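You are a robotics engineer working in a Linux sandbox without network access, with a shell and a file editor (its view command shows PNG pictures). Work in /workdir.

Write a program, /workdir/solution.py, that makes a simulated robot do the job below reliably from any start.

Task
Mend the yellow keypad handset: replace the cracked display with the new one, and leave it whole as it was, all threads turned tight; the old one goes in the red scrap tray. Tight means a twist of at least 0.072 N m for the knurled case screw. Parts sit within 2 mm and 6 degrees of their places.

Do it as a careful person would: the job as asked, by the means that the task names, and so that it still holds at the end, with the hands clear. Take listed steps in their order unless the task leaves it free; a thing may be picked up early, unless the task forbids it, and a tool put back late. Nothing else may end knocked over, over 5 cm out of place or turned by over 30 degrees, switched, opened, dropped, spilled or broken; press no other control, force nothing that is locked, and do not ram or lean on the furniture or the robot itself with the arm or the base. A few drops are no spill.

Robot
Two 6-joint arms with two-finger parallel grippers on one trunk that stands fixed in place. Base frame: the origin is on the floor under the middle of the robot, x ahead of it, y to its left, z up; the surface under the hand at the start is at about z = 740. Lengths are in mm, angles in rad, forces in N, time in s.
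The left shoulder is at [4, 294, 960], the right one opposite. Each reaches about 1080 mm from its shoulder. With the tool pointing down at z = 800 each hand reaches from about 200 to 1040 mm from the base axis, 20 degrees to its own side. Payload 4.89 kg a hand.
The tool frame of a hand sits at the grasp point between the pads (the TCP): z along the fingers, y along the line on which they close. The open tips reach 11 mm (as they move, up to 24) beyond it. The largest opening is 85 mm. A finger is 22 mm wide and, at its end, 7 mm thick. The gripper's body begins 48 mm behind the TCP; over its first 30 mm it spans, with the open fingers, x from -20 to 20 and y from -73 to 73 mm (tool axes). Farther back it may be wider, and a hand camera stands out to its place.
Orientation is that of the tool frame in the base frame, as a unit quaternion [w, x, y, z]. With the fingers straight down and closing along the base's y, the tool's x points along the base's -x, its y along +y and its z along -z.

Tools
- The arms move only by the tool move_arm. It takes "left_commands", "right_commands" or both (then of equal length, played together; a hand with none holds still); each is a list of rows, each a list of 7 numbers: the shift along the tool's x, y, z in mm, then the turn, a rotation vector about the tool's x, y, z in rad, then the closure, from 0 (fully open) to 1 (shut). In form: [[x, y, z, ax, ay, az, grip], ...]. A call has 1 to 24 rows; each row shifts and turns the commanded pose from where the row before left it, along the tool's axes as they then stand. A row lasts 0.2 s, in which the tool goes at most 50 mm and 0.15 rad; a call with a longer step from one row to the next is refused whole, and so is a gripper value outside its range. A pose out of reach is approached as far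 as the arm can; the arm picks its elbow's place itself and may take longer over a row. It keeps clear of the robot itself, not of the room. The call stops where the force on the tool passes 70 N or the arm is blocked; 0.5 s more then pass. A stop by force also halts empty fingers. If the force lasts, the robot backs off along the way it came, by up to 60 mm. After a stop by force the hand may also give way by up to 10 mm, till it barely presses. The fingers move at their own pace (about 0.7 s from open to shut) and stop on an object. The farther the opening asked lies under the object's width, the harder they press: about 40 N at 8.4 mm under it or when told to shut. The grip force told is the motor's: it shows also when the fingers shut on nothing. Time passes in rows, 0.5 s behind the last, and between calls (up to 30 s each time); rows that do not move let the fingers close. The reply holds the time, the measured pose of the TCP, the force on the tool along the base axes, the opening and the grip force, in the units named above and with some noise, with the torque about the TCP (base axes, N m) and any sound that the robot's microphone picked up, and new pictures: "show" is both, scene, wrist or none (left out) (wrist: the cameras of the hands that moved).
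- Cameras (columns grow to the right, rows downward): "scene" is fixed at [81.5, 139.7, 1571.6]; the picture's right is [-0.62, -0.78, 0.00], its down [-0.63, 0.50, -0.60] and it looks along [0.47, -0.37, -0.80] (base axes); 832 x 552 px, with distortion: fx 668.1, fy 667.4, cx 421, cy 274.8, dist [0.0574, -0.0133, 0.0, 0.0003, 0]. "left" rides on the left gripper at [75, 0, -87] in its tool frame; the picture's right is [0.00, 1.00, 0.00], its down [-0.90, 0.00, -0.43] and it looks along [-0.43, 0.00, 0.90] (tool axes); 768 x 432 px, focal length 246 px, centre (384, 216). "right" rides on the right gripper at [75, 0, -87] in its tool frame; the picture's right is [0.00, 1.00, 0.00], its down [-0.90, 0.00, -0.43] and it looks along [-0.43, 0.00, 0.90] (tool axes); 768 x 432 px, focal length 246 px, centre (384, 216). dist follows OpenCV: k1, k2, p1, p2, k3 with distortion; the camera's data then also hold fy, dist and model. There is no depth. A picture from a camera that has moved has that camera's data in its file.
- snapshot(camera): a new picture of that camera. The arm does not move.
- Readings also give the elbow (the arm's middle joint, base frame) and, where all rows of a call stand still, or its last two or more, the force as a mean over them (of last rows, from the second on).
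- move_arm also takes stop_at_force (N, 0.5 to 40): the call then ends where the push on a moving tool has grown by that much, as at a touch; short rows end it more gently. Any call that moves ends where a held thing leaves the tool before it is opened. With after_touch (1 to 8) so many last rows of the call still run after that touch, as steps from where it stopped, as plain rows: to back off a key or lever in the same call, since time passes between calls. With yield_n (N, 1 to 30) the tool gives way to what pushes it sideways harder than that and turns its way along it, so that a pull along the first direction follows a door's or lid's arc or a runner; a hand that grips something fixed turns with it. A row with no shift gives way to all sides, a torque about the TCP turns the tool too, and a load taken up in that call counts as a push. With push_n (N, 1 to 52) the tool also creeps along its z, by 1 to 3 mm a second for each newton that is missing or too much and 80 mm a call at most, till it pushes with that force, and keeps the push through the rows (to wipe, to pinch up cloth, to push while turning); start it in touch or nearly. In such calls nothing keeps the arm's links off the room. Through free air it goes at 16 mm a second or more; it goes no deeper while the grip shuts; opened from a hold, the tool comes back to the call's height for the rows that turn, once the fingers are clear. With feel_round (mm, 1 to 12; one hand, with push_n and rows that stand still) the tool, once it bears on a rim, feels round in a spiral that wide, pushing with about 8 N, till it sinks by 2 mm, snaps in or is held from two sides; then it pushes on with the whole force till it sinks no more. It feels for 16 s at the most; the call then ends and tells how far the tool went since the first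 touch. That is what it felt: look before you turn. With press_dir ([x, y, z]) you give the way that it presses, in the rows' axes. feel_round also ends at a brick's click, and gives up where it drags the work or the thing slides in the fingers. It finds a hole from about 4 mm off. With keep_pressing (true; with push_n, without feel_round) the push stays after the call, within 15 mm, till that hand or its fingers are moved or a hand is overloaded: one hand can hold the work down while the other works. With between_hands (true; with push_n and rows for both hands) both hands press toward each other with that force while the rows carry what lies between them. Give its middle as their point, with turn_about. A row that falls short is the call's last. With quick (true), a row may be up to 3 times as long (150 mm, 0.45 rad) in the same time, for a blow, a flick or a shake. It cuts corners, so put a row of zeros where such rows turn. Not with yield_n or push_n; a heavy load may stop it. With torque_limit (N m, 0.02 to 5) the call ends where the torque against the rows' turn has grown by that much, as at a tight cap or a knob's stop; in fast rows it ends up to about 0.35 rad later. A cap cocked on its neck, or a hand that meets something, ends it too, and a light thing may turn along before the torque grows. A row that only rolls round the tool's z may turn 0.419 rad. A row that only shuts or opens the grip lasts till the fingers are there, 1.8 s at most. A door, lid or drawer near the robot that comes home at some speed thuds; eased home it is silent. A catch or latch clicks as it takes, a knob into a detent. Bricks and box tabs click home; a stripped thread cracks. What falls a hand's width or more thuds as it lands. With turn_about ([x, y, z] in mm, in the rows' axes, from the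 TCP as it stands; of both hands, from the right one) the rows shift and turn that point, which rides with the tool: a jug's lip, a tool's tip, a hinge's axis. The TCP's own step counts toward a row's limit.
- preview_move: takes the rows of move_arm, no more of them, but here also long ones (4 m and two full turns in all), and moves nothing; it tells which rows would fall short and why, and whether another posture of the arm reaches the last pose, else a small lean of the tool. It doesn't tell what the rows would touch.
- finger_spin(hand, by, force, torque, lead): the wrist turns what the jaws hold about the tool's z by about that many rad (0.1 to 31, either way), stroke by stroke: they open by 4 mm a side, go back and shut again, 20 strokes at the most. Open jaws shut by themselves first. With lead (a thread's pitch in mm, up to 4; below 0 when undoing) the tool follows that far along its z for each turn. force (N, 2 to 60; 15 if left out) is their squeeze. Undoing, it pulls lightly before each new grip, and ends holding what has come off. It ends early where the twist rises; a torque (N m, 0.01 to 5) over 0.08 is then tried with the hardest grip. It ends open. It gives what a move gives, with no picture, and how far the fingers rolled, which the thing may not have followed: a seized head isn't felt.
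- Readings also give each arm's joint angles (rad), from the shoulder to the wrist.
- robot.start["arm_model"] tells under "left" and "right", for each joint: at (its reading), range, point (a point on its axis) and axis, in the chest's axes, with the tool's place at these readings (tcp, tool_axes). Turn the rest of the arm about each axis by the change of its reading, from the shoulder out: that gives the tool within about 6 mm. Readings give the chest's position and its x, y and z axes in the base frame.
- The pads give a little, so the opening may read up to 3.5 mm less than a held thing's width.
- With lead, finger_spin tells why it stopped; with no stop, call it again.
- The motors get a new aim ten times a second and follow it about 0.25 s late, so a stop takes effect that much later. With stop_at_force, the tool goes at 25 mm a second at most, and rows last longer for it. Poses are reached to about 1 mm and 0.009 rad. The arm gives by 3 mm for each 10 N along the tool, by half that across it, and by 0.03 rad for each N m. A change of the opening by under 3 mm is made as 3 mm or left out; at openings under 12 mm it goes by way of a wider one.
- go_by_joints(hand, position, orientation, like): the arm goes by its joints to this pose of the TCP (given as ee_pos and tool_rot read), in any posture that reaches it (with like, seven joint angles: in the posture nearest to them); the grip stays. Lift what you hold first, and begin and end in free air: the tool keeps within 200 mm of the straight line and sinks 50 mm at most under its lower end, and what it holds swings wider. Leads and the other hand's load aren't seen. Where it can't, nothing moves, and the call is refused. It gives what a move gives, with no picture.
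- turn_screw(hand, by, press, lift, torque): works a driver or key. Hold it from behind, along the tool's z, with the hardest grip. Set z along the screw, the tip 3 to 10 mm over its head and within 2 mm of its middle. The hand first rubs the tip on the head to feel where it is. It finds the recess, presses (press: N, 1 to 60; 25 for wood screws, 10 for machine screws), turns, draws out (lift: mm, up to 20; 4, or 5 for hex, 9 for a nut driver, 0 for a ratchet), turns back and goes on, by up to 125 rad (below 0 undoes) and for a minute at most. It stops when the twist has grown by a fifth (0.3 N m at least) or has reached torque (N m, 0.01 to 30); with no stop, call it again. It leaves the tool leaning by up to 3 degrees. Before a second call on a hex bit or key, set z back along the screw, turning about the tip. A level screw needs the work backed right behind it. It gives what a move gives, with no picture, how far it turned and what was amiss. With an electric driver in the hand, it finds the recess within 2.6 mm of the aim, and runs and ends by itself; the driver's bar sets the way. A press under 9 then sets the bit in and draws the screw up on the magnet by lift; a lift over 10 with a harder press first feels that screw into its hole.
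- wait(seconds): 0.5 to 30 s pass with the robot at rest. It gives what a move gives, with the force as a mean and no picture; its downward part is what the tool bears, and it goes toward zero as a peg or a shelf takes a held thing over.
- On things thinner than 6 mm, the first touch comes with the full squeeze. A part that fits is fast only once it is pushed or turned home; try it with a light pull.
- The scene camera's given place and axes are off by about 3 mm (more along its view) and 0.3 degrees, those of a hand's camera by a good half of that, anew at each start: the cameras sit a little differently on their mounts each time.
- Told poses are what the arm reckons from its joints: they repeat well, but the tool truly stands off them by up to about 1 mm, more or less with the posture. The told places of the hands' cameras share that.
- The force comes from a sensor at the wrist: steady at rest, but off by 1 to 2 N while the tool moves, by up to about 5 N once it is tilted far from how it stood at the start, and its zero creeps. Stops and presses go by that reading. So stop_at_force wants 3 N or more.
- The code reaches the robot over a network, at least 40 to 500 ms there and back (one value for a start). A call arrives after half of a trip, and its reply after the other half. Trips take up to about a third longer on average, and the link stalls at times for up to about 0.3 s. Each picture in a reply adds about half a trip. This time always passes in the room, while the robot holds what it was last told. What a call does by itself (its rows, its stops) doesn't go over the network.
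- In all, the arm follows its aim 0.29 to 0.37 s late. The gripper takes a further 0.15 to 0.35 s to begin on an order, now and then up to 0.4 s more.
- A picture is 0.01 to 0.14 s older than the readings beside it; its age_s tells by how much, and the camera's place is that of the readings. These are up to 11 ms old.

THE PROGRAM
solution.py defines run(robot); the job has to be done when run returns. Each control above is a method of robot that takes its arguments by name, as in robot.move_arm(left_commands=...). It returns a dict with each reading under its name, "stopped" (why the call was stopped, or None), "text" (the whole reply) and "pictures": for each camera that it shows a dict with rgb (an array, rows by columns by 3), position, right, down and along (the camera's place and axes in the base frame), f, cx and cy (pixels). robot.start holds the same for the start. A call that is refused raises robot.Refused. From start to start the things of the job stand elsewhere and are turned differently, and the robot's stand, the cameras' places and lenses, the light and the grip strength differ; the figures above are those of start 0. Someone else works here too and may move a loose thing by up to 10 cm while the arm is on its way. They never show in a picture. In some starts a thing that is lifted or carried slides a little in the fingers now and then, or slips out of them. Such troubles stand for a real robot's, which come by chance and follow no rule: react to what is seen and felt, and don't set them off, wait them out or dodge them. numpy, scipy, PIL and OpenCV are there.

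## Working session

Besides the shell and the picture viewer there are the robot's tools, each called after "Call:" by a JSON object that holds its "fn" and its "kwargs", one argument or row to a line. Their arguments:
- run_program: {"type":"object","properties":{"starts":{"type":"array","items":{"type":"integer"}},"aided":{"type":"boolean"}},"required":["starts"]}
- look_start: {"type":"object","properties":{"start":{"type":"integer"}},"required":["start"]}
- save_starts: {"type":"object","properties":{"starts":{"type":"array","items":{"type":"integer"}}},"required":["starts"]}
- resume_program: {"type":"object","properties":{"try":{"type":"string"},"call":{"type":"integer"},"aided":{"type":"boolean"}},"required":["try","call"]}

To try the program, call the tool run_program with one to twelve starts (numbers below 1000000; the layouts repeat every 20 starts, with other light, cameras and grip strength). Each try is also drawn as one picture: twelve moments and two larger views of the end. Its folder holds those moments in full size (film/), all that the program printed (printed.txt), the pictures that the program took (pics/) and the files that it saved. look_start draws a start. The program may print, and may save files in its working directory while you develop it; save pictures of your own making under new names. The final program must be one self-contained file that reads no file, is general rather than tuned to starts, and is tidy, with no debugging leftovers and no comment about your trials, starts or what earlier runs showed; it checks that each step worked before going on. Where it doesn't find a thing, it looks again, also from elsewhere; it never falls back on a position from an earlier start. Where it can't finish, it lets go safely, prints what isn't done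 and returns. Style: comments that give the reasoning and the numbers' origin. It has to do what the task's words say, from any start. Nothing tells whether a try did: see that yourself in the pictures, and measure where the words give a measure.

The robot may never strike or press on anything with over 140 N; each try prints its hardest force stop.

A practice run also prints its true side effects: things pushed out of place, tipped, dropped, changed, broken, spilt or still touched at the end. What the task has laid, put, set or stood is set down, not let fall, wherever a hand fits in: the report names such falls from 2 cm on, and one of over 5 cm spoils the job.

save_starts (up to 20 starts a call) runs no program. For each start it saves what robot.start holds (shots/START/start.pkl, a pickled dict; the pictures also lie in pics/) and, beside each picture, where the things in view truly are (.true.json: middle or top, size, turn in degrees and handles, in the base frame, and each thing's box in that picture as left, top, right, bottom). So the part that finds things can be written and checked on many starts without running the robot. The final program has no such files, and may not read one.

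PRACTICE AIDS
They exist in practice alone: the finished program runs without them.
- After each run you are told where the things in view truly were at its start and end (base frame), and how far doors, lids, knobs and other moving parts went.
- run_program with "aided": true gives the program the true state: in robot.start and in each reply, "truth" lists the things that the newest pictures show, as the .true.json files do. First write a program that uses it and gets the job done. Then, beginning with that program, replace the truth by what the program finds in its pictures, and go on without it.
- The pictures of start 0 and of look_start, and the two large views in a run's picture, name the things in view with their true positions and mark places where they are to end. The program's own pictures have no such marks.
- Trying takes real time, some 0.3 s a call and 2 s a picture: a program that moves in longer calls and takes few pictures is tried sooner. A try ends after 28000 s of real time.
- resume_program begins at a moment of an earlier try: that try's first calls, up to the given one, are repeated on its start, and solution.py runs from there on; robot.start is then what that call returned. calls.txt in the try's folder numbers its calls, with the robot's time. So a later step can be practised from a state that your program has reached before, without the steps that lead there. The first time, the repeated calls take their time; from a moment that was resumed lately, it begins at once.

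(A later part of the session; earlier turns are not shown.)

```bash
cd /workdir && ls -la . src dev && wc -l src/*.py && cat src/job.py
```

```text
.:
total 448
drwxr-xr-x  9 agent agent   4096 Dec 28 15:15 .
drwxr-xr-x 22 root  root    4096 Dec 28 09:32 ..
-rw-r--r--  1 agent agent      0 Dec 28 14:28 debug.txt
drwxr-xr-x  2 agent agent   4096 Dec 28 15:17 dev
drwxr-xr-x  2 agent agent   4096 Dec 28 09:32 pics
drwxr-xr-x 29 agent agent   4096 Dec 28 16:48 runs
drwxr-xr-x 22 agent agent   4096 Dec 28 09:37 shots
-rw-r--r--  1 agent agent 418193 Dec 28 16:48 solution.py
drwxr-xr-x  2 agent agent   4096 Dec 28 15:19 src
drwxr-xr-x  2 agent agent   4096 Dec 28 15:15 src_bak_019
drwxr-xr-x  3 agent agent   4096 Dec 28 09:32 start0

dev:
total 124
drwxr-xr-x 2 agent agent 4096 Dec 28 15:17 .
drwxr-xr-x 9 agent agent 4096 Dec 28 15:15 ..
-rw-r--r-- 1 agent agent 2741 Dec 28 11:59 b1.py
-rw-r--r-- 1 agent agent  488 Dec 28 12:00 b2.py
-rw-r--r-- 1 agent agent 1230 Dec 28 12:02 b3.py
-rw-r--r-- 1 agent agent  801 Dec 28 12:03 b4.py
-rw-r--r-- 1 agent agent 1056 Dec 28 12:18 b5.py
-rw-r--r-- 1 agent agent 4501 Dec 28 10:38 base.py
-rw-r--r-- 1 agent agent 2125 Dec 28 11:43 bundle.py
-rw-r--r-- 1 agent agent 3649 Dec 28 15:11 data.py
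-rw-r--r-- 1 agent agent  937 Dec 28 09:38 e1.py
-rw-r--r-- 1 agent agent  611 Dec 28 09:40 e2.py
-rw-r--r-- 1 agent agent  789 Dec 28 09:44 e3.py
-rw-r--r-- 1 agent agent  422 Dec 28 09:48 e4.py
-rw-r--r-- 1 agent agent 1209 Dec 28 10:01 e5.py
-rw-r--r-- 1 agent agent 2208 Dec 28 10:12 e6.py
-rw-r--r-- 1 agent agent 1869 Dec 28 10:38 e7.py
-rw-r--r-- 1 agent agent 6438 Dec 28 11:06 e8.py
-rw-r--r-- 1 agent agent  303 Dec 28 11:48 mk.py
-rw-r--r-- 1 agent agent  613 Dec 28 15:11 mkdev.py
-rw-r--r-- 1 agent agent 1040 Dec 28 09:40 mont.py
-rw-r--r-- 1 agent agent  256 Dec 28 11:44 mount0.npy
-rw-r--r-- 1 agent agent  256 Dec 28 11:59 mount9.npy
-rw-r--r-- 1 agent agent  652 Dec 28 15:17 t1.py
-rw-r--r-- 1 agent agent 3853 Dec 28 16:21 tail.py
-rw-r--r-- 1 agent agent 1912 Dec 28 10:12 vis.py
-rw-r--r-- 1 agent agent 1064 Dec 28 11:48 x1.py
-rw-r--r-- 1 agent agent  286 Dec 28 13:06 x_reach.py
-rw-r--r-- 1 agent agent 2541 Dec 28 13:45 x_tight.py

src:
total 64
drwxr-xr-x 2 agent agent  4096 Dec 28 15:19 .
drwxr-xr-x 9 agent agent  4096 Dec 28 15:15 ..
-rw-r--r-- 1 agent agent  5088 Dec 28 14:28 hand.py
-rw-r--r-- 1 agent agent 26963 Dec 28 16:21 job.py
-rw-r--r-- 1 agent agent  3086 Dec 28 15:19 models.py
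-rw-r--r-- 1 agent agent 15171 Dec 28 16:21 vision.py
  118 src/hand.py
  556 src/job.py
   41 src/models.py
  325 src/vision.py
 1040 total
from vision import *
from models import *
from hand import *

# --------------------------------------------------------------------------- the job

TIGHT = 0.092                 # N m: the 0.072 asked for, plus twice the scatter of a mean of four readings
LOOK = 50.0                   # TCP above the handset's body: the fingertips pass 7 mm over the screw heads
RIB = 2.0                     # height of the ribs that hold the parts in their seats
STROKE_GAP = 22.0             # opening in which the fingers turn freely round a screw head


class Unfinished(Exception):
    """The job cannot go on; the message says why."""


class Thing:
    """Something that is known by its edges; `at` is the pose in which it was last seen."""

    def __init__(self, name, edges, period=2 * np.pi):
        self.name, self.edges = name, edges
        self.period = period          # the turn after which it looks the same
        self.at = None
        self.twin = None              # another thing that looks like it


class Part(Thing):
    """A thing that is carried, always by its two long sides."""

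    def __init__(self, name, edges, width, seat, tips, stand=(0, 0, 5), grip_x=0.0, hover=4.0, carry=17.0,
                 period=2 * np.pi):
        super().__init__(name, edges, period)
        self.width = width
        self.seat = flat(*seat)       # its place in the handset's frame
        self.stand = flat(*stand)     # its place on the spares board
        self.tips = tips              # the fingertips' height above its underside
        self.grip = flat(grip_x, 0, tips + finger_reach(width))   # the hand's pose in its frame
        self.hover = hover            # from this height on it may meet something on its way into the seat
        self.carry = carry            # height above the handset's body: clear of all, yet under 5 cm from the bench
        self.held = None              # its pose in the hand's frame, while it is held


class Job:
    def __init__(self, robot):
        self.robot = robot
        self.hand = Hand(robot, 'right')
        self.handset = Thing('handset', np.vstack([COVER_EDGES, CRADLE_EDGES, shifted(KEYPAD_EDGES, (-28, 0, 5))]))
        self.board = Thing('spares board', BOARD_EDGES)
        self.block = Thing('screw block', BLOCK_EDGES, np.pi)
        self.tray = Thing('scrap tray', TRAY_EDGES, np.pi)
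        # The fingers ride off a part unless they cover 2.5 mm of its side, so thin ones are taken low.
        # Cover and retainer are shells: their rims hang 10 and 4 mm below the tops of their stands.
        self.cover = Part('cover', COVER_EDGES, 58, (0, 0, 0), 3.0, stand=(55, 50, 9), hover=13.0)
        self.retainer = Part('retainer', RETAINER_EDGES, 50, (0, 0, 0), 1.8, stand=(73, -50, 12), grip_x=-5.0,
                             hover=7.0)
        self.keypad = Part('keypad', KEYPAD_EDGES, 42, (-28, 0, 5), 1.4)
        self.earpiece = Part('earpiece', EARPIECE_EDGES, 22, (47, 0, 5), 0.8, period=np.pi)
        self.old = Part('cracked display', DISPLAY_EDGES, 44, (20, 0, 0), 0.8)
        self.new = Part('new display', DISPLAY_EDGES, 44, (20, 0, 0), 0.8, stand=(-100, -60, 12))
        self.screws = [Part(f'{end} screw', SCREW_EDGES, 14, (x, 0, COVER_TOP), 1.4, carry=25.0, period=0)
                       for end, x in zip(('lower', 'upper'), SCREW_X)]
        for one, other in ((self.old, self.new), self.screws):
            one.twin, other.twin = other, one
        self.bench = BENCH
        self.carried = None

    # ----------------------------------------------------------------------- finding things

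    def above(self, T, height=LOOK):
        return at_height(levelled(T), self.bench + BODY_TOP + height)

    def surfaces(self, part):
        """Where the part can lie: poses of the surfaces and their half sizes, the upper ones first."""
        return [(raised(self.handset.at, part.seat[2, 3]), (68, 29)),
                (raised(self.block.at, 12), (17, 38)),
                (raised(self.tray.at, 4), (55, 65)),
                (self.board.at @ part.stand, (20, 15)),
                (raised(self.board.at, 5), (145, 100)),
                (flat(0, 0, self.bench), (np.inf, np.inf))]

    def support(self, part, T):
        """The height at which the part would lie at that place."""
        return next(top[2, 3] for top, half in self.surfaces(part) if np.all(np.abs((inv(top) @ T)[:2, 3]) < half))

    def recognise(self, view, thing, reach, near=None):
        """Looks for the thing within reach of its last place, and notes where it is."""
        if thing.twin:
            view.hide(thing.edges, thing.twin.at)
        near, is_part = levelled(thing.at if near is None else near), isinstance(thing, Part)
        heights = [near[2, 3]]
        if is_part:
            near = at_height(near, self.support(thing, near))
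            heights = sorted({top[2, 3] for top, _ in self.surfaces(thing)}, key=lambda z: abs(z - near[2, 3]))
        best, T = -1.0, near

        def try_pose(guess, spread=LEVEL, doubt=0.0):
            nonlocal best, T
            fitted, share = view.fit(thing.edges, guess, spread)
            # A pose in which nothing is known to bear the part has to fit clearly better.
            if is_part and (abs(fitted[2, 3] - self.support(thing, fitted)) > 0.7 or tilt_of(fitted) > 0.02):
                doubt += 0.15
            if share - doubt > best:
                best, T = share - doubt, fitted

        try_pose(near)
        for z in heights:
            if best < 0.85:
                try_pose(view.find(thing.edges, at_height(near, z), reach, thing.period))
        if best < 0.8 and is_part and thing.period:
            try_pose(T, LOOSE, 0.05)
        if thing.period > np.pi:
            # The outlines are nearly symmetric, so only the finer edges tell the ends apart.
            try_pose(T @ flat(0, 0, 0, np.pi), doubt=0.03)
        # Of a thing at a new place, more has to show before it is believed.
        if best < 0.5 or view.in_sight(thing.edges, T) < (0.25 if apart(T, near) < 5 else 0.45):
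            return False
        thing.at = T if is_part else at_height(levelled(T), near[2, 3])
        return True

    def hunt(self, thing):
        """Looks for a thing that is not at its place from three sides, then from higher up if the hand is empty."""
        x, y = thing.at[:2, 3]
        for height, reach in [(LOOK, 130)] if self.carried else [(100, 130), (220, 260)]:
            for yaw in (0, np.pi / 2, -np.pi / 2):
                self.hand.to(self.above(flat(x, y, 0, yaw), height)).arrive()
                if self.recognise(self.look(), thing, reach):
                    return
        raise Unfinished(f'the {thing.name} is not to be found')

    def look(self):
        view = self.hand.look()
        if self.carried:
            view.hide(self.carried.edges, self.hand.at @ self.carried.held)
        return view

    def locate(self, thing):
        """Ends with the hand over the thing and its pose measured from there, where errors matter least."""
        for _ in range(4):
            before = thing.at
            self.hand.to(self.above(self.hand.aim, max(LOOK, self.hand.aim[2, 3] - self.bench - BODY_TOP)))
            self.hand.to(self.above(before)).arrive()
            view = self.look()
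            if not self.recognise(view, thing, 40):
                self.hunt(thing)
            elif apart(before, thing.at) < 8 and abs(wrap(yaw_of(before) - yaw_of(thing.at))) < 0.2:
                return view
        raise Unfinished(f'the {thing.name} is seen at another place each time')

    def survey(self, things, height):
        """Finds things that stand at that height, from far above the right hand's side of the bench."""
        wanted = list(things)
        for x, y, yaw in ((610, -230, 0), (500, -350, 0), (560, -80, 0), (600, -250, np.pi / 2)):
            self.hand.jaws(85).to(flat(x, y, BENCH + 320, yaw), 45).arrive()
            view = self.look()
            for thing in (self.handset, *things):
                if thing in wanted and self.recognise(view, thing, 300, flat(x, y, height)):
                    wanted.remove(thing)
                if thing not in wanted:
                    view.hide(thing.edges, thing.at)
            if not wanted:
                return
        raise Unfinished('not found: ' + ', '.join(thing.name for thing in wanted))

    def gauge(self):
        """Finds the camera's true place on the hand and the handset's true pose."""
        hand, handset = self.hand, self.handset
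        views = []
        for yaw in (np.pi / 2, -np.pi / 2, 0):
            hand.to(self.above(flat(*handset.at[:3, 3], yaw)), 45).arrive()
            views.append(self.look())
        edges = np.vstack([COVER_EDGES, CRADLE_EDGES])
        _, T, share = calibrate(views, edges, handset.at, 2.0)
        if share < 0.6:
            raise Mishap('the views of the handset do not agree')
        # Pictures from above cannot tell a high camera from a low bench; a touch on a screw head can.
        top = self.feel_height(T @ self.screws[0].seat @ flat(0, 0, SCREW_HEAD))
        self.bench = top - SCREW_HEAD - COVER_TOP - BODY_TOP
        hand.mount, T, _ = calibrate(views, edges, at_height(levelled(T), self.bench + BODY_TOP), 0.01)
        # Which end is which is settled now, and the opened handset would not show it.
        handset.at, handset.edges, handset.period = levelled(T), COVER_EDGES, np.pi
        for part in (self.cover, self.retainer, self.keypad, self.earpiece, self.old, *self.screws):
            part.at = handset.at @ part.seat

    def feel_height(self, spot):
        """Touches the spot with shut fingers and returns its height."""
        hand, reach = self.hand, finger_reach(0)
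        hand.jaws(0).to(self.above(spot)).to(raised(levelled(spot), reach + 5)).arrive()
        if not hand.lower(11):
            raise Unfinished('the fingers feel nothing where a screw head should be')
        hand.press()
        height = hand.at[2, 3] - reach
        hand.to(self.above(hand.aim))
        return height

    def refresh(self, view, fixture):
        """Measures a fixture anew if enough of it shows. False if it is neither at its place nor near it."""
        return view.in_sight(fixture.edges, fixture.at) < 0.3 or self.recognise(view, fixture, 130)

    # ----------------------------------------------------------------------- carrying parts

    def holds(self, part):
        """The pads give, so the opening reads up to 3.5 mm under the width; empty fingers close further."""
        return abs(self.hand.opening - part.width + 1) < 3

    def grasp(self, part):
        """Takes the part where it was last seen, and queues a short lift."""
        hand = self.hand
        goal = part.at @ part.grip
        hand.align(at_height(goal, max(hand.aim[2, 3], goal[2, 3] + 8))).to(raised(goal, 8)).go()
        depth = 8
        for _ in range(4):
            if hand.lower(depth, 2.7):
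                raise Mishap(f'the fingers met something beside the {part.name}')
            miss = hand.at[2, 3] - goal[2, 3]
            if abs(miss) < 0.4:
                break
            # Steps under 1 mm are ignored by the arm, so it lands anew.
            hand.by(2)
            depth = 2 + miss / 2
        # 8.4 mm under the width gives the full grip.
        hand.jaws(part.width - 8.5).go()
        if not self.holds(part):
            raise Mishap(f'the fingers missed the {part.name}')
        # The pads have squared the part and centred it between them.
        x, _, z = (inv(hand.at) @ part.at)[:3, 3]
        self.carried, part.held = part, flat(x, 0, z)
        hand.by(6, 3)

    def pick(self, part):
        hand = self.hand
        hand.jaws(part.width + 11)
        self.locate(part)
        self.grasp(part)
        if part is self.old and apart(part.at, self.handset.at @ part.seat) < 3:
            # Its ribs leave the pads 2 mm, too little to carry it by. Laid askew on them, it shows its whole side.
            hand.roll(0.2).go()
            hand.lower(7)
            hand.press()
            part.at, self.carried = levelled(hand.at @ part.held), None
            hand.jaws(part.width + 11)
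            self.grasp(part)

    def in_hand(self, view, part):
        """Measures how the part lies in the fingers: it can slide and pitch, but the pads fix the rest."""
        if not self.holds(part):
            raise Mishap(f'the {part.name} slipped out')
        now = self.hand.at @ part.held
        T, share = view.fit(part.edges, now, IN_PADS)
        if share < 0.7:
            for dx in (-8, -4, 0, 4, 8):
                # A screw's outline looks the same at any pitch.
                for pitch in (-0.16, -0.08, 0, 0.08, 0.16) if part.period else (0,):
                    other, more = view.fit(part.edges, now @ pose((dx, 0, 0), (0, pitch, 0)), IN_PADS)
                    if more > share + 0.1:
                        T, share = other, more
        if share > 0.3:
            x, y, z, _, pitch, yaw = twist(inv(self.hand.at) @ T)
            # A pitch under 0.012 rad is within the scatter of the fit.
            part.held = pose((x, y, z), (0, pitch if abs(pitch) > 0.012 else 0, yaw))

    def bring(self, part, base, spot):
        """Carries the part over a spot on a fixture and measures both. Returns the hand's goal there."""
        hand = self.hand
        hand.to(at_height(hand.aim @ part.held, self.bench + BODY_TOP + part.carry) @ inv(part.held), 12)
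        for _ in range(4):
            before = base.at
            hand.to(self.above(before @ spot, part.carry) @ inv(part.held), 25).arrive()
            view = hand.look()
            self.in_hand(view, part)
            view.hide(part.edges, hand.at @ part.held)
            if not self.refresh(view, base):
                self.hunt(base)
            if apart(before, base.at) < 5:
                return base.at @ spot @ inv(part.held)
        raise Unfinished(f'the {base.name} is seen at another place each time')

    def put(self, part, base, spot):
        hand = self.hand
        for _ in range(4):
            goal = self.bring(part, base, spot)
            hand.align(at_height(goal, hand.aim[2, 3])).to(raised(goal, part.hover), 12).go()
            hand.lower(part.hover + 3)
            hand.press()
            print('   put', part.name, twist(inv(goal) @ hand.at))
            # Higher than this it rests on something. Low fingers stop on the ribs, with the part between them.
            if hand.at[2, 3] - goal[2, 3] < (1.0 + max(RIB - part.tips, 0) if base is self.handset else 2.5):
                break
        self.let_go()

    def let_go(self):
        """Opens the fingers and queues the way up. The part is then to be looked for under them."""
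        hand, part = self.hand, self.carried
        if part:
            part.at, self.carried = levelled(hand.at @ part.held), None
        hand.jaws(hand.opening + 11).to(at_height(hand.aim, max(hand.aim[2, 3], self.bench + BODY_TOP + LOOK)), 15)

    def set_down(self):
        """Frees the hand after a mishap, without letting fall what it may still hold."""
        hand, part = self.hand, self.carried
        if part and self.holds(part):
            hand.lower((hand.at @ part.held)[2, 3] - self.bench + 3, 2.5)
        self.let_go()

    def sits(self, part, base, spot):
        """Looks whether the part lies at its spot: flat in its seat, or well on its stand."""
        part.at = base.at @ spot if apart(part.at, base.at @ spot) < 3 else part.at
        view = self.locate(part)
        if base is not self.handset:
            return apart(part.at, base.at @ spot) < 12 and tilt_of(part.at) < 0.1
        T, _ = view.fit(part.edges, part.at, SEATED)
        view.hide(part.edges, T)
        self.refresh(view, base)
        off = twist(inv(base.at @ spot) @ T)
        print('   sits', part.name, off[:3], off[3:] * 1000)
        return np.hypot(*off[:2]) < 1.2 and off[2] < 1.2 and tilt_of(T) < 0.03 and abs(off[5]) < 0.03

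    def move(self, part, base, spot):
        """Takes the part from where it is to the spot, and again if it slips or does not sit right."""
        for _ in range(5):
            try:
                self.pick(part)
                self.put(part, base, spot)
            except Mishap as mishap:
                print(f'{part.name}: {mishap}')
                self.set_down()
                continue
            if self.sits(part, base, spot):
                return
            print(f'{part.name}: it does not sit right yet')
        raise Unfinished(f'the {part.name} would not go to its place')

    # ----------------------------------------------------------------------- screws

    def over_hole(self, screw, tips):
        """The hand's pose with the fingertips that far above the cover at the screw's hole."""
        x, y, z = (self.handset.at @ screw.seat)[:3, 3]
        return flat(x, y, z + tips + finger_reach(screw.width), yaw_of(self.hand.aim))

    def unscrew(self, screw):
        """Turns the screw out in strokes of nearly a full turn, and ends holding it."""
        hand = self.hand
        hand.jaws(STROKE_GAP).to(self.above(self.handset.at @ screw.seat)).arrive()
        if not self.refresh(self.look(), self.handset):
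            self.locate(self.handset)
        hand.roll(WRIST_LIMIT - hand.wrist).to(self.over_hole(screw, 1.3), 5).rest(3).go()
        zero = hand.force[2]
        for stroke in range(1, 11):
            hand.jaws(0).roll(-WRIST_LIMIT - hand.wrist).go()
            if not self.holds(screw):
                raise Unfinished(f'the fingers do not find the {screw.name}')
            # The thread is 3 mm long at 0.5 mm a turn. While it holds, a pull lifts the handset's 2 N.
            if stroke >= 6:
                hand.by(4, 2).rest(3).go()
                if hand.force[2] - zero > -1.1:
                    self.carried, screw.held = screw, inv(screw.grip)
                    return
                hand.by(-4, 2)
            # The fingers follow the head up, so that it can be set down on its underside later.
            hand.jaws(STROKE_GAP).to(self.over_hole(screw, min(1.3 + 0.55 * stroke, 4.5)))
            hand.roll(WRIST_LIMIT - hand.wrist).go()
        raise Unfinished(f'the {screw.name} does not come out')

    def dab(self, goal, clearance):
        """Comes down on the goal from that far above it, till it touches. Returns the hand's height there."""
        hand = self.hand
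        hand.to(at_height(hand.aim, max(hand.aim[2, 3], goal[2, 3] + clearance)))
        hand.to(raised(goal, clearance), 6).go()
        hand.lower(clearance + SCREW_SHANK + 2)
        hand.press()
        return hand.at[2, 3]

    def enter(self, screw, base, spot):
        """Puts the held screw's tip into the hole at the spot."""
        gripped = screw.held
        self.bring(screw, base, spot)
        # A picture cannot tell a slide downward from one sideways; a touch beside the hole can.
        on_hole = raised(base.at @ spot, SCREW_SHANK)
        surface = self.dab(on_hole @ flat(0, 7, 0) @ inv(gripped), 5)
        seen, screw.held = screw.held, at_height(gripped, on_hole[2, 3] - surface)
        print('   enter', twist(gripped)[:3], twist(seen)[:3], twist(screw.held)[:3])
        if apart(seen, gripped) > 1.4 or abs(screw.held[2, 3] - gripped[2, 3]) > 1.4:
            self.bring(screw, base, spot)
            if base is self.handset and apart(screw.held, gripped) > 1.4:
                raise Mishap(f'the {screw.name} has slid off the wrist\'s axis')
        # The holes take a tip that is 0.5 mm off. A screw that has tipped in the pads points along them.
        misses = [(0, 0), (0.8, 0), (-0.8, 0), (0, 0.8), (0, -0.8)]
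        if base is self.block:
            misses += [(1.6, 0), (-1.6, 0), (2.4, 0), (-2.4, 0), (3.2, 0), (-3.2, 0)]
        for dx, dy in misses:
            goal = at_height(base.at @ spot @ flat(dx, dy, 0) @ inv(screw.held), surface)
            if self.dab(goal, 3) < surface - 1.5:
                return
        raise Mishap(f'the {screw.name} does not find its hole')

    def park(self, screw):
        """Stands the held screw in its hole in the block."""
        spot = flat(0, 20 * np.sign(screw.seat[0, 3]), 12)
        for _ in range(3):
            try:
                self.enter(screw, self.block, spot)
                break
            except Mishap as mishap:
                print(f'{screw.name}: {mishap}')
                if not self.holds(screw):
                    break
        self.let_go()
        screw.at = self.block.at @ spot
        self.hand.to(self.above(screw.at)).arrive()
        if not self.recognise(self.look(), screw, 10) or apart(screw.at, self.block.at @ spot) > 2.5:
            raise Unfinished(f'the {screw.name} is not in the block')

    def take_screw(self, screw):
        """Grips the screw crosswise first, which centres it between the pads in both directions."""
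        hand = self.hand
        hand.jaws(STROKE_GAP)
        # The block is loose, and takes the screws along if it is moved.
        in_block = inv(self.block.at) @ screw.at
        self.locate(self.block)
        screw.at = self.block.at @ in_block
        self.locate(screw)
        goal = levelled(screw.at) @ screw.grip
        hand.to(raised(goal, 8)).roll(np.pi / 2).go()
        if hand.lower(8, 2.7):
            raise Mishap(f'the fingers met something beside the {screw.name}')
        hand.jaws(0).jaws(STROKE_GAP).roll(-np.pi / 2).jaws(0).go()
        if not self.holds(screw):
            raise Mishap(f'the fingers missed the {screw.name}')
        self.carried, screw.held = screw, flat(0, 0, screw.at[2, 3] - hand.at[2, 3])
        hand.by(8, 4)

    def tighten(self, screw):
        """Turns the entered screw in till it is tight. Returns the twist reached."""
        hand = self.hand
        idle, twists = [hand.torque], []
        turned = twisted = 0.0
        while turned < 48 and twisted < TIGHT:
            if hand.wrist > WRIST_LIMIT - 0.3:
                self.carried = None
                hand.jaws(STROKE_GAP).to(self.over_hole(screw, 2.5)).roll(-WRIST_LIMIT - hand.wrist).rest().go()
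                idle.append(hand.torque)
                # The fingers go down 1.2 mm, more than a stroke takes, so they never pull on the thread.
                hand.jaws(0).by(-1.2)
            # The head seats after 30 rad or more. From then on the twist is read after each short turn,
            # at once, as it fades when the fingers rest. They slip at 0.12 N m, which spares the thread.
            step = min(max(29 - turned, 0.35), WRIST_LIMIT - hand.wrist)
            hand.roll(step).go()
            turned += step
            if not self.holds(screw):
                raise Unfinished(f'the fingers lost the {screw.name}')
            twists.append(hand.torque)
            twisted = np.sum(twists[-4:]) / 4 - np.mean(idle)
        hand.jaws(STROKE_GAP).to(self.above(hand.aim), 10)
        self.carried, screw.at = None, self.handset.at @ screw.seat
        return twisted

    def fasten(self, screw):
        for _ in range(4):
            try:
                self.take_screw(screw)
                self.enter(screw, self.handset, screw.seat)
                break
            except Mishap as mishap:
                print(f'{screw.name}: {mishap}')
                if self.carried and self.holds(screw):
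                    self.park(screw)
                else:
                    self.let_go()
        else:
            raise Unfinished(f'the {screw.name} would not go into its hole')
        twisted = self.tighten(screw)
        head = screw.at @ flat(0, 0, SCREW_HEAD)
        proud = self.feel_height(head) - head[2, 3]
        print(f'{screw.name}: twist {twisted:.3f} N m, head {proud:+.1f} mm against before')
        if twisted < TIGHT or proud > 1.0:
            raise Unfinished(f'the {screw.name} is not home and tight')

    # ----------------------------------------------------------------------- the steps

    def find_handset(self):
        Hand(self.robot, 'left').to(flat(450, 300, 1060)).arrive()
        for _ in range(3):
            self.survey([self.handset], BENCH + BODY_TOP)
            try:
                return self.gauge()
            except Mishap as mishap:
                print(f'handset: {mishap}')
        raise Unfinished('the handset cannot be measured')

    def find_fixtures(self):
        self.survey([self.board, self.block, self.tray], self.bench)
        self.new.at = self.board.at @ self.new.stand

    def take_out_screws(self):
        for screw in self.screws:
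            self.unscrew(screw)
            self.park(screw)

    def open_case(self):
        self.move(self.cover, self.board, self.cover.stand)
        self.handset.edges = SHELL_EDGES
        self.move(self.retainer, self.board, self.retainer.stand)
        self.handset.edges = BODY_EDGES

    def scrap_old_display(self):
        self.move(self.old, self.tray, flat(0, 0, 4))

    def fit_new_display(self):
        self.new.at = self.board.at @ self.new.stand
        self.move(self.new, self.handset, self.new.seat)

    def fit_retainer(self):
        self.handset.edges = SHELL_EDGES
        self.move(self.retainer, self.handset, self.retainer.seat)
        # Keypad and earpiece have ridden on the retainer.
        for part in (self.keypad, self.earpiece):
            part.at = self.handset.at @ part.seat
            if not self.sits(part, self.handset, part.seat):
                self.move(part, self.handset, part.seat)

    def fit_cover(self):
        self.move(self.cover, self.handset, self.cover.seat)
        self.handset.edges = COVER_EDGES

    def fasten_screws(self):
        for screw in self.screws:
            self.fasten(screw)

    def steps(self):
        return [('find and measure the handset', self.find_handset),
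                ('find spares board, screw block and scrap tray', self.find_fixtures),
                ('take out the case screws', self.take_out_screws),
                ('lift off cover and retainer', self.open_case),
                ('put the cracked display in the scrap tray', self.scrap_old_display),
                ('fit the new display', self.fit_new_display),
                ('put back retainer, keypad and earpiece', self.fit_retainer),
                ('put back the cover', self.fit_cover),
                ('turn the case screws tight', self.fasten_screws)]

    def withdraw(self):
        """Sets down whatever is still held, and takes the hand up and clear."""
        hand = self.hand
        hand.go()
        self.set_down()
        hand.to(at_height(hand.aim, max(hand.aim[2, 3], self.bench + 200))).arrive()


def run(robot):
    job = Job(robot)
    steps = job.steps()
    try:
        while steps:
            steps[0][1]()
            print('done:', steps.pop(0)[0])
    except (Unfinished, Mishap, robot.Refused) as trouble:
        print(f'stopped: {trouble}. Not done: ' + '; '.join(name for name, _ in steps))
    job.withdraw()
```

```bash
cd /workdir && cat src/hand.py && cat src/models.py
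```

```text
from vision import *

# --------------------------------------------------------------------------- the arm

FLIP = np.diag([-1.0, 1, -1, 1])
WRIST_LIMIT = 2.95            # the last joint's range is 3.05 either way


class Mishap(Exception):
    """A move went wrong, for instance because a part slipped out. The step can be tried again."""


class Hand:
    """One arm. Its poses are upright: flat(x, y, z, 0) has the fingers down and the camera toward the robot.

    Moves are first queued as rows and then sent together by go(), as every call costs time.
    """

    def __init__(self, robot, side):
        self.robot, self.side = robot, side
        self.mount = np.eye(4)
        self.rows = []
        self._read(robot.start)
        self.aim = self.at.copy()
        self.closure = float(np.clip(1 - self.opening / 85, 0, 1))

    def _read(self, reply):
        def told(name):
            return reply[f'{self.side}_{name}']
        w, x, y, z = told('tool_rot')
        self.at = pose(told('ee_pos'), Rotation.from_quat([x, y, z, w]).as_rotvec()) @ FLIP
        self.opening = told('width')
        self.force = np.array(reply.get(f'{self.side}_mean force', told('force')))
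        self.torque = told('ft_torque')[2]
        self.wrist = told('joint angles')[6]

    def _row(self, shift=(0, 0, 0), turn=(0, 0, 0)):
        """Queues one row in the upright axes, rounded as the arm will round it."""
        shift, turn = np.round(shift, 1), np.round(turn, 3)
        self.aim = self.aim @ pose(shift, turn)
        self.wrist -= turn[2]
        self.rows.append([*map(float, FLIP[:3, :3] @ shift), *map(float, FLIP[:3, :3] @ turn), self.closure])

    def rest(self, rows=1):
        for _ in range(rows):
            self._row()
        return self

    def jaws(self, opening):
        self.closure = float(np.clip(1 - opening / 85, 0, 1))
        return self.rest()

    def roll(self, angle):
        """Rolls about the fingers' axis; above 0 is clockwise from above, the way a screw goes in."""
        count = int(np.ceil(abs(angle) / 0.417))
        for step in np.diff(np.round(np.linspace(0, angle, count + 1), 3)):
            self._row(turn=(0, 0, -step))
        return self

    def to(self, goal, step=35.0):
        """Goes straight to the goal, after rolling the way round that the wrist allows."""
        roll = -wrap(yaw_of(goal) - yaw_of(self.aim))
        if abs(self.wrist + roll) > WRIST_LIMIT + 0.05:
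            roll -= np.sign(roll) * 2 * np.pi
        if abs(roll) > 0.3:
            self.roll(roll)
        start = self.aim
        change = twist(inv(start) @ goal)
        count = int(max(1, np.ceil(np.linalg.norm(change[:3]) / step), np.ceil(np.linalg.norm(change[3:]) / 0.12)))
        for share in np.arange(1, count + 1) / count:
            row = twist(inv(self.aim) @ start @ pose(share * change[:3], share * change[3:]))
            self._row(row[:3], row[3:])
        return self

    def by(self, dz, step=35.0):
        return self.to(raised(self.aim, dz), step)

    def align(self, goal):
        """Goes to a goal close by. The arm ignores turns under 0.009 rad, so it swings wider and back."""
        return self.to(goal @ flat(0, 0, 0, 0.022)).to(goal)

    def go(self, **options):
        """Sends the queued rows. Returns whether a guarded move ended at a touch."""
        rows, self.rows = self.rows, []
        for first in range(0, len(rows), 24):
            reply = self.robot.move_arm(**{f'{self.side}_commands': rows[first:first + 24]}, show='none', **options)
            self._read(reply)
            why = reply['stopped']
            if why and 'stop_at_force' in options and 'as was asked' in why:
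                self.aim = at_height(self.aim, self.at[2, 3])
                return True
            if why or 'out of reach' in reply['text']:
                self.aim = self.at.copy()
                raise Mishap(why or 'a pose is out of reach')
        return False

    def arrive(self):
        """Ends a move in free air, and learns from it how the arm's landings lie off their aims."""
        turned = any(np.linalg.norm(row[3:6]) > 0.015 for row in self.rows)
        self.rest().go()
        miss = twist(inv(self.aim) @ self.at)
        if np.linalg.norm(miss[:3]) > 5:
            self.aim = self.at.copy()
            raise Mishap('the arm fell short of its goal')
        # Each landing scatters by 0.25 mm on its own, so only a part of the miss is taken over.
        self.aim = self.aim @ pose(0.3 * miss[:3], 0.3 * turned * miss[3:])

    def lower(self, depth, step=1.5):
        """Goes down by the depth or till it touches; slowly, as a stop takes 0.3 s to act."""
        return self.by(-depth, step).go(stop_at_force=3.5)

    def press(self, depth=1.2):
        """Leans on what it touches; the arm gives like a spring of 3.3 N a millimetre."""
        self.to(at_height(self.aim, self.at[2, 3] - depth)).rest(2).go()

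    def look(self):
        picture = self.robot.snapshot(camera=self.side)['pictures'][self.side]
        return View(picture, self.at @ FLIP, self.opening, self.mount)
from vision import *

# --------------------------------------------------------------------------- the things of the job
# Sizes are in mm, measured in close-up pictures. A part's frame has its origin in the middle of its
# underside, and x runs from the keypad's end of the handset to the earpiece's end. The handset's own
# frame lies in the top face of its black body, where display, retainer and cover all rest.

BENCH = 740.0                 # from the robot's description; a touch on the handset refines it
BODY_TOP = 22.0               # above the bench
COVER_TOP = 11.5
SCREW_X = (-61.0, 61.0)
SCREW_HEAD = 7.1              # height of the knurled head; a screw's origin lies under it
SCREW_SHANK = 6.0

CRADLE_EDGES = np.vstack([outline((0, 0, -13.9), (171.9, 93.9), -ORANGE, 6.3, spacing=4)]
                         + [disc((x, y, -12.9), 6, PALE, spacing=2) for x in (-79, 79) for y in (-40, 40)])
COVER_EDGES = np.vstack([outline((0, 0, COVER_TOP), (136.1, 58.1), YELLOW, 7.4, wall=COVER_TOP, spacing=3),
                         outline((21, 0, COVER_TOP), (39.7, 37.7), YELLOW, hole=True, spacing=3),
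                         outline((-28, 0, COVER_TOP), (40.4, 39.2), YELLOW, hole=True, spacing=3)])
BOSS_EDGES = np.vstack([disc((x, 0, 10), size, colour, hole=hole, spacing=1.2) for x in SCREW_X
                        for size, colour, hole in ((10.2, YELLOW, False), (3.9, LIGHT, True))])
SHELL_EDGES = np.vstack([outline((0, 0, 0), (136, 58.1), ORANGE, 7.4, wall=10, spacing=4), BOSS_EDGES])
BODY_EDGES = np.vstack([SHELL_EDGES, outline((0, 0, 0.2), (102, 46.1), GREEN, 2, spacing=3)])
RETAINER_EDGES = np.vstack([outline((0, 0, 5.2), (106.5, 50.2), ANY, 2, spacing=3),
                            outline((21, 0, 5.2), (39.8, 37.7), ANY, hole=True, spacing=3)])
KEYPAD_EDGES = np.vstack([outline((x, y, 7.2), (6.2, 10.9), LIGHT, spacing=4)
                          for x in (-16, -8, 0, 8) for y in (-13, 0, 13)]
                         + [outline((16, y, 7.2), (6.2, 10.9), colour, spacing=2)
                            for y, colour in ((-13, RED), (13, GREEN))])
EARPIECE_EDGES = np.vstack([outline((0, 0, 4), (8.6, 22.1), RED, 1, wall=4, spacing=1.5),
                            outline((0, 0, 4), (3, 15.2), RED, hole=True, spacing=1.5)])
TAB_EDGES = outline((-21.6, 0, 4), (2.7, 18.1), ORANGE, spacing=0.8)
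DISPLAY_EDGES = np.vstack([outline((0, 0, 4), (45.8, 43.8), ANY, spacing=3), TAB_EDGES])
SCREW_EDGES = disc((0, 0, SCREW_HEAD), 13.5, ANY, wall=SCREW_HEAD, spacing=0.7)
BLOCK_EDGES = outline((0, 0, 12), (34.2, 76.2), WHITE, 3.5, spacing=3)
TRAY_EDGES = outline((0, 0, 22), (109.5, 129.7), RED, 10, wall=12, spacing=5)   # its wall tapers, so less of it shows
BOARD_EDGES = np.vstack([outline((0, 0, 5), (290, 200), GREEN, 9, spacing=8),
                         outline((55, 50, 19), (112, 30), LIGHT, spacing=5),
                         outline((73, -50, 16), (94, 32), LIGHT, spacing=5),
                         outline((-100, 50, 12), (28, 28), LIGHT, spacing=5),
                         outline((-30, -50, 12), (8, 18), LIGHT, spacing=5)])
```

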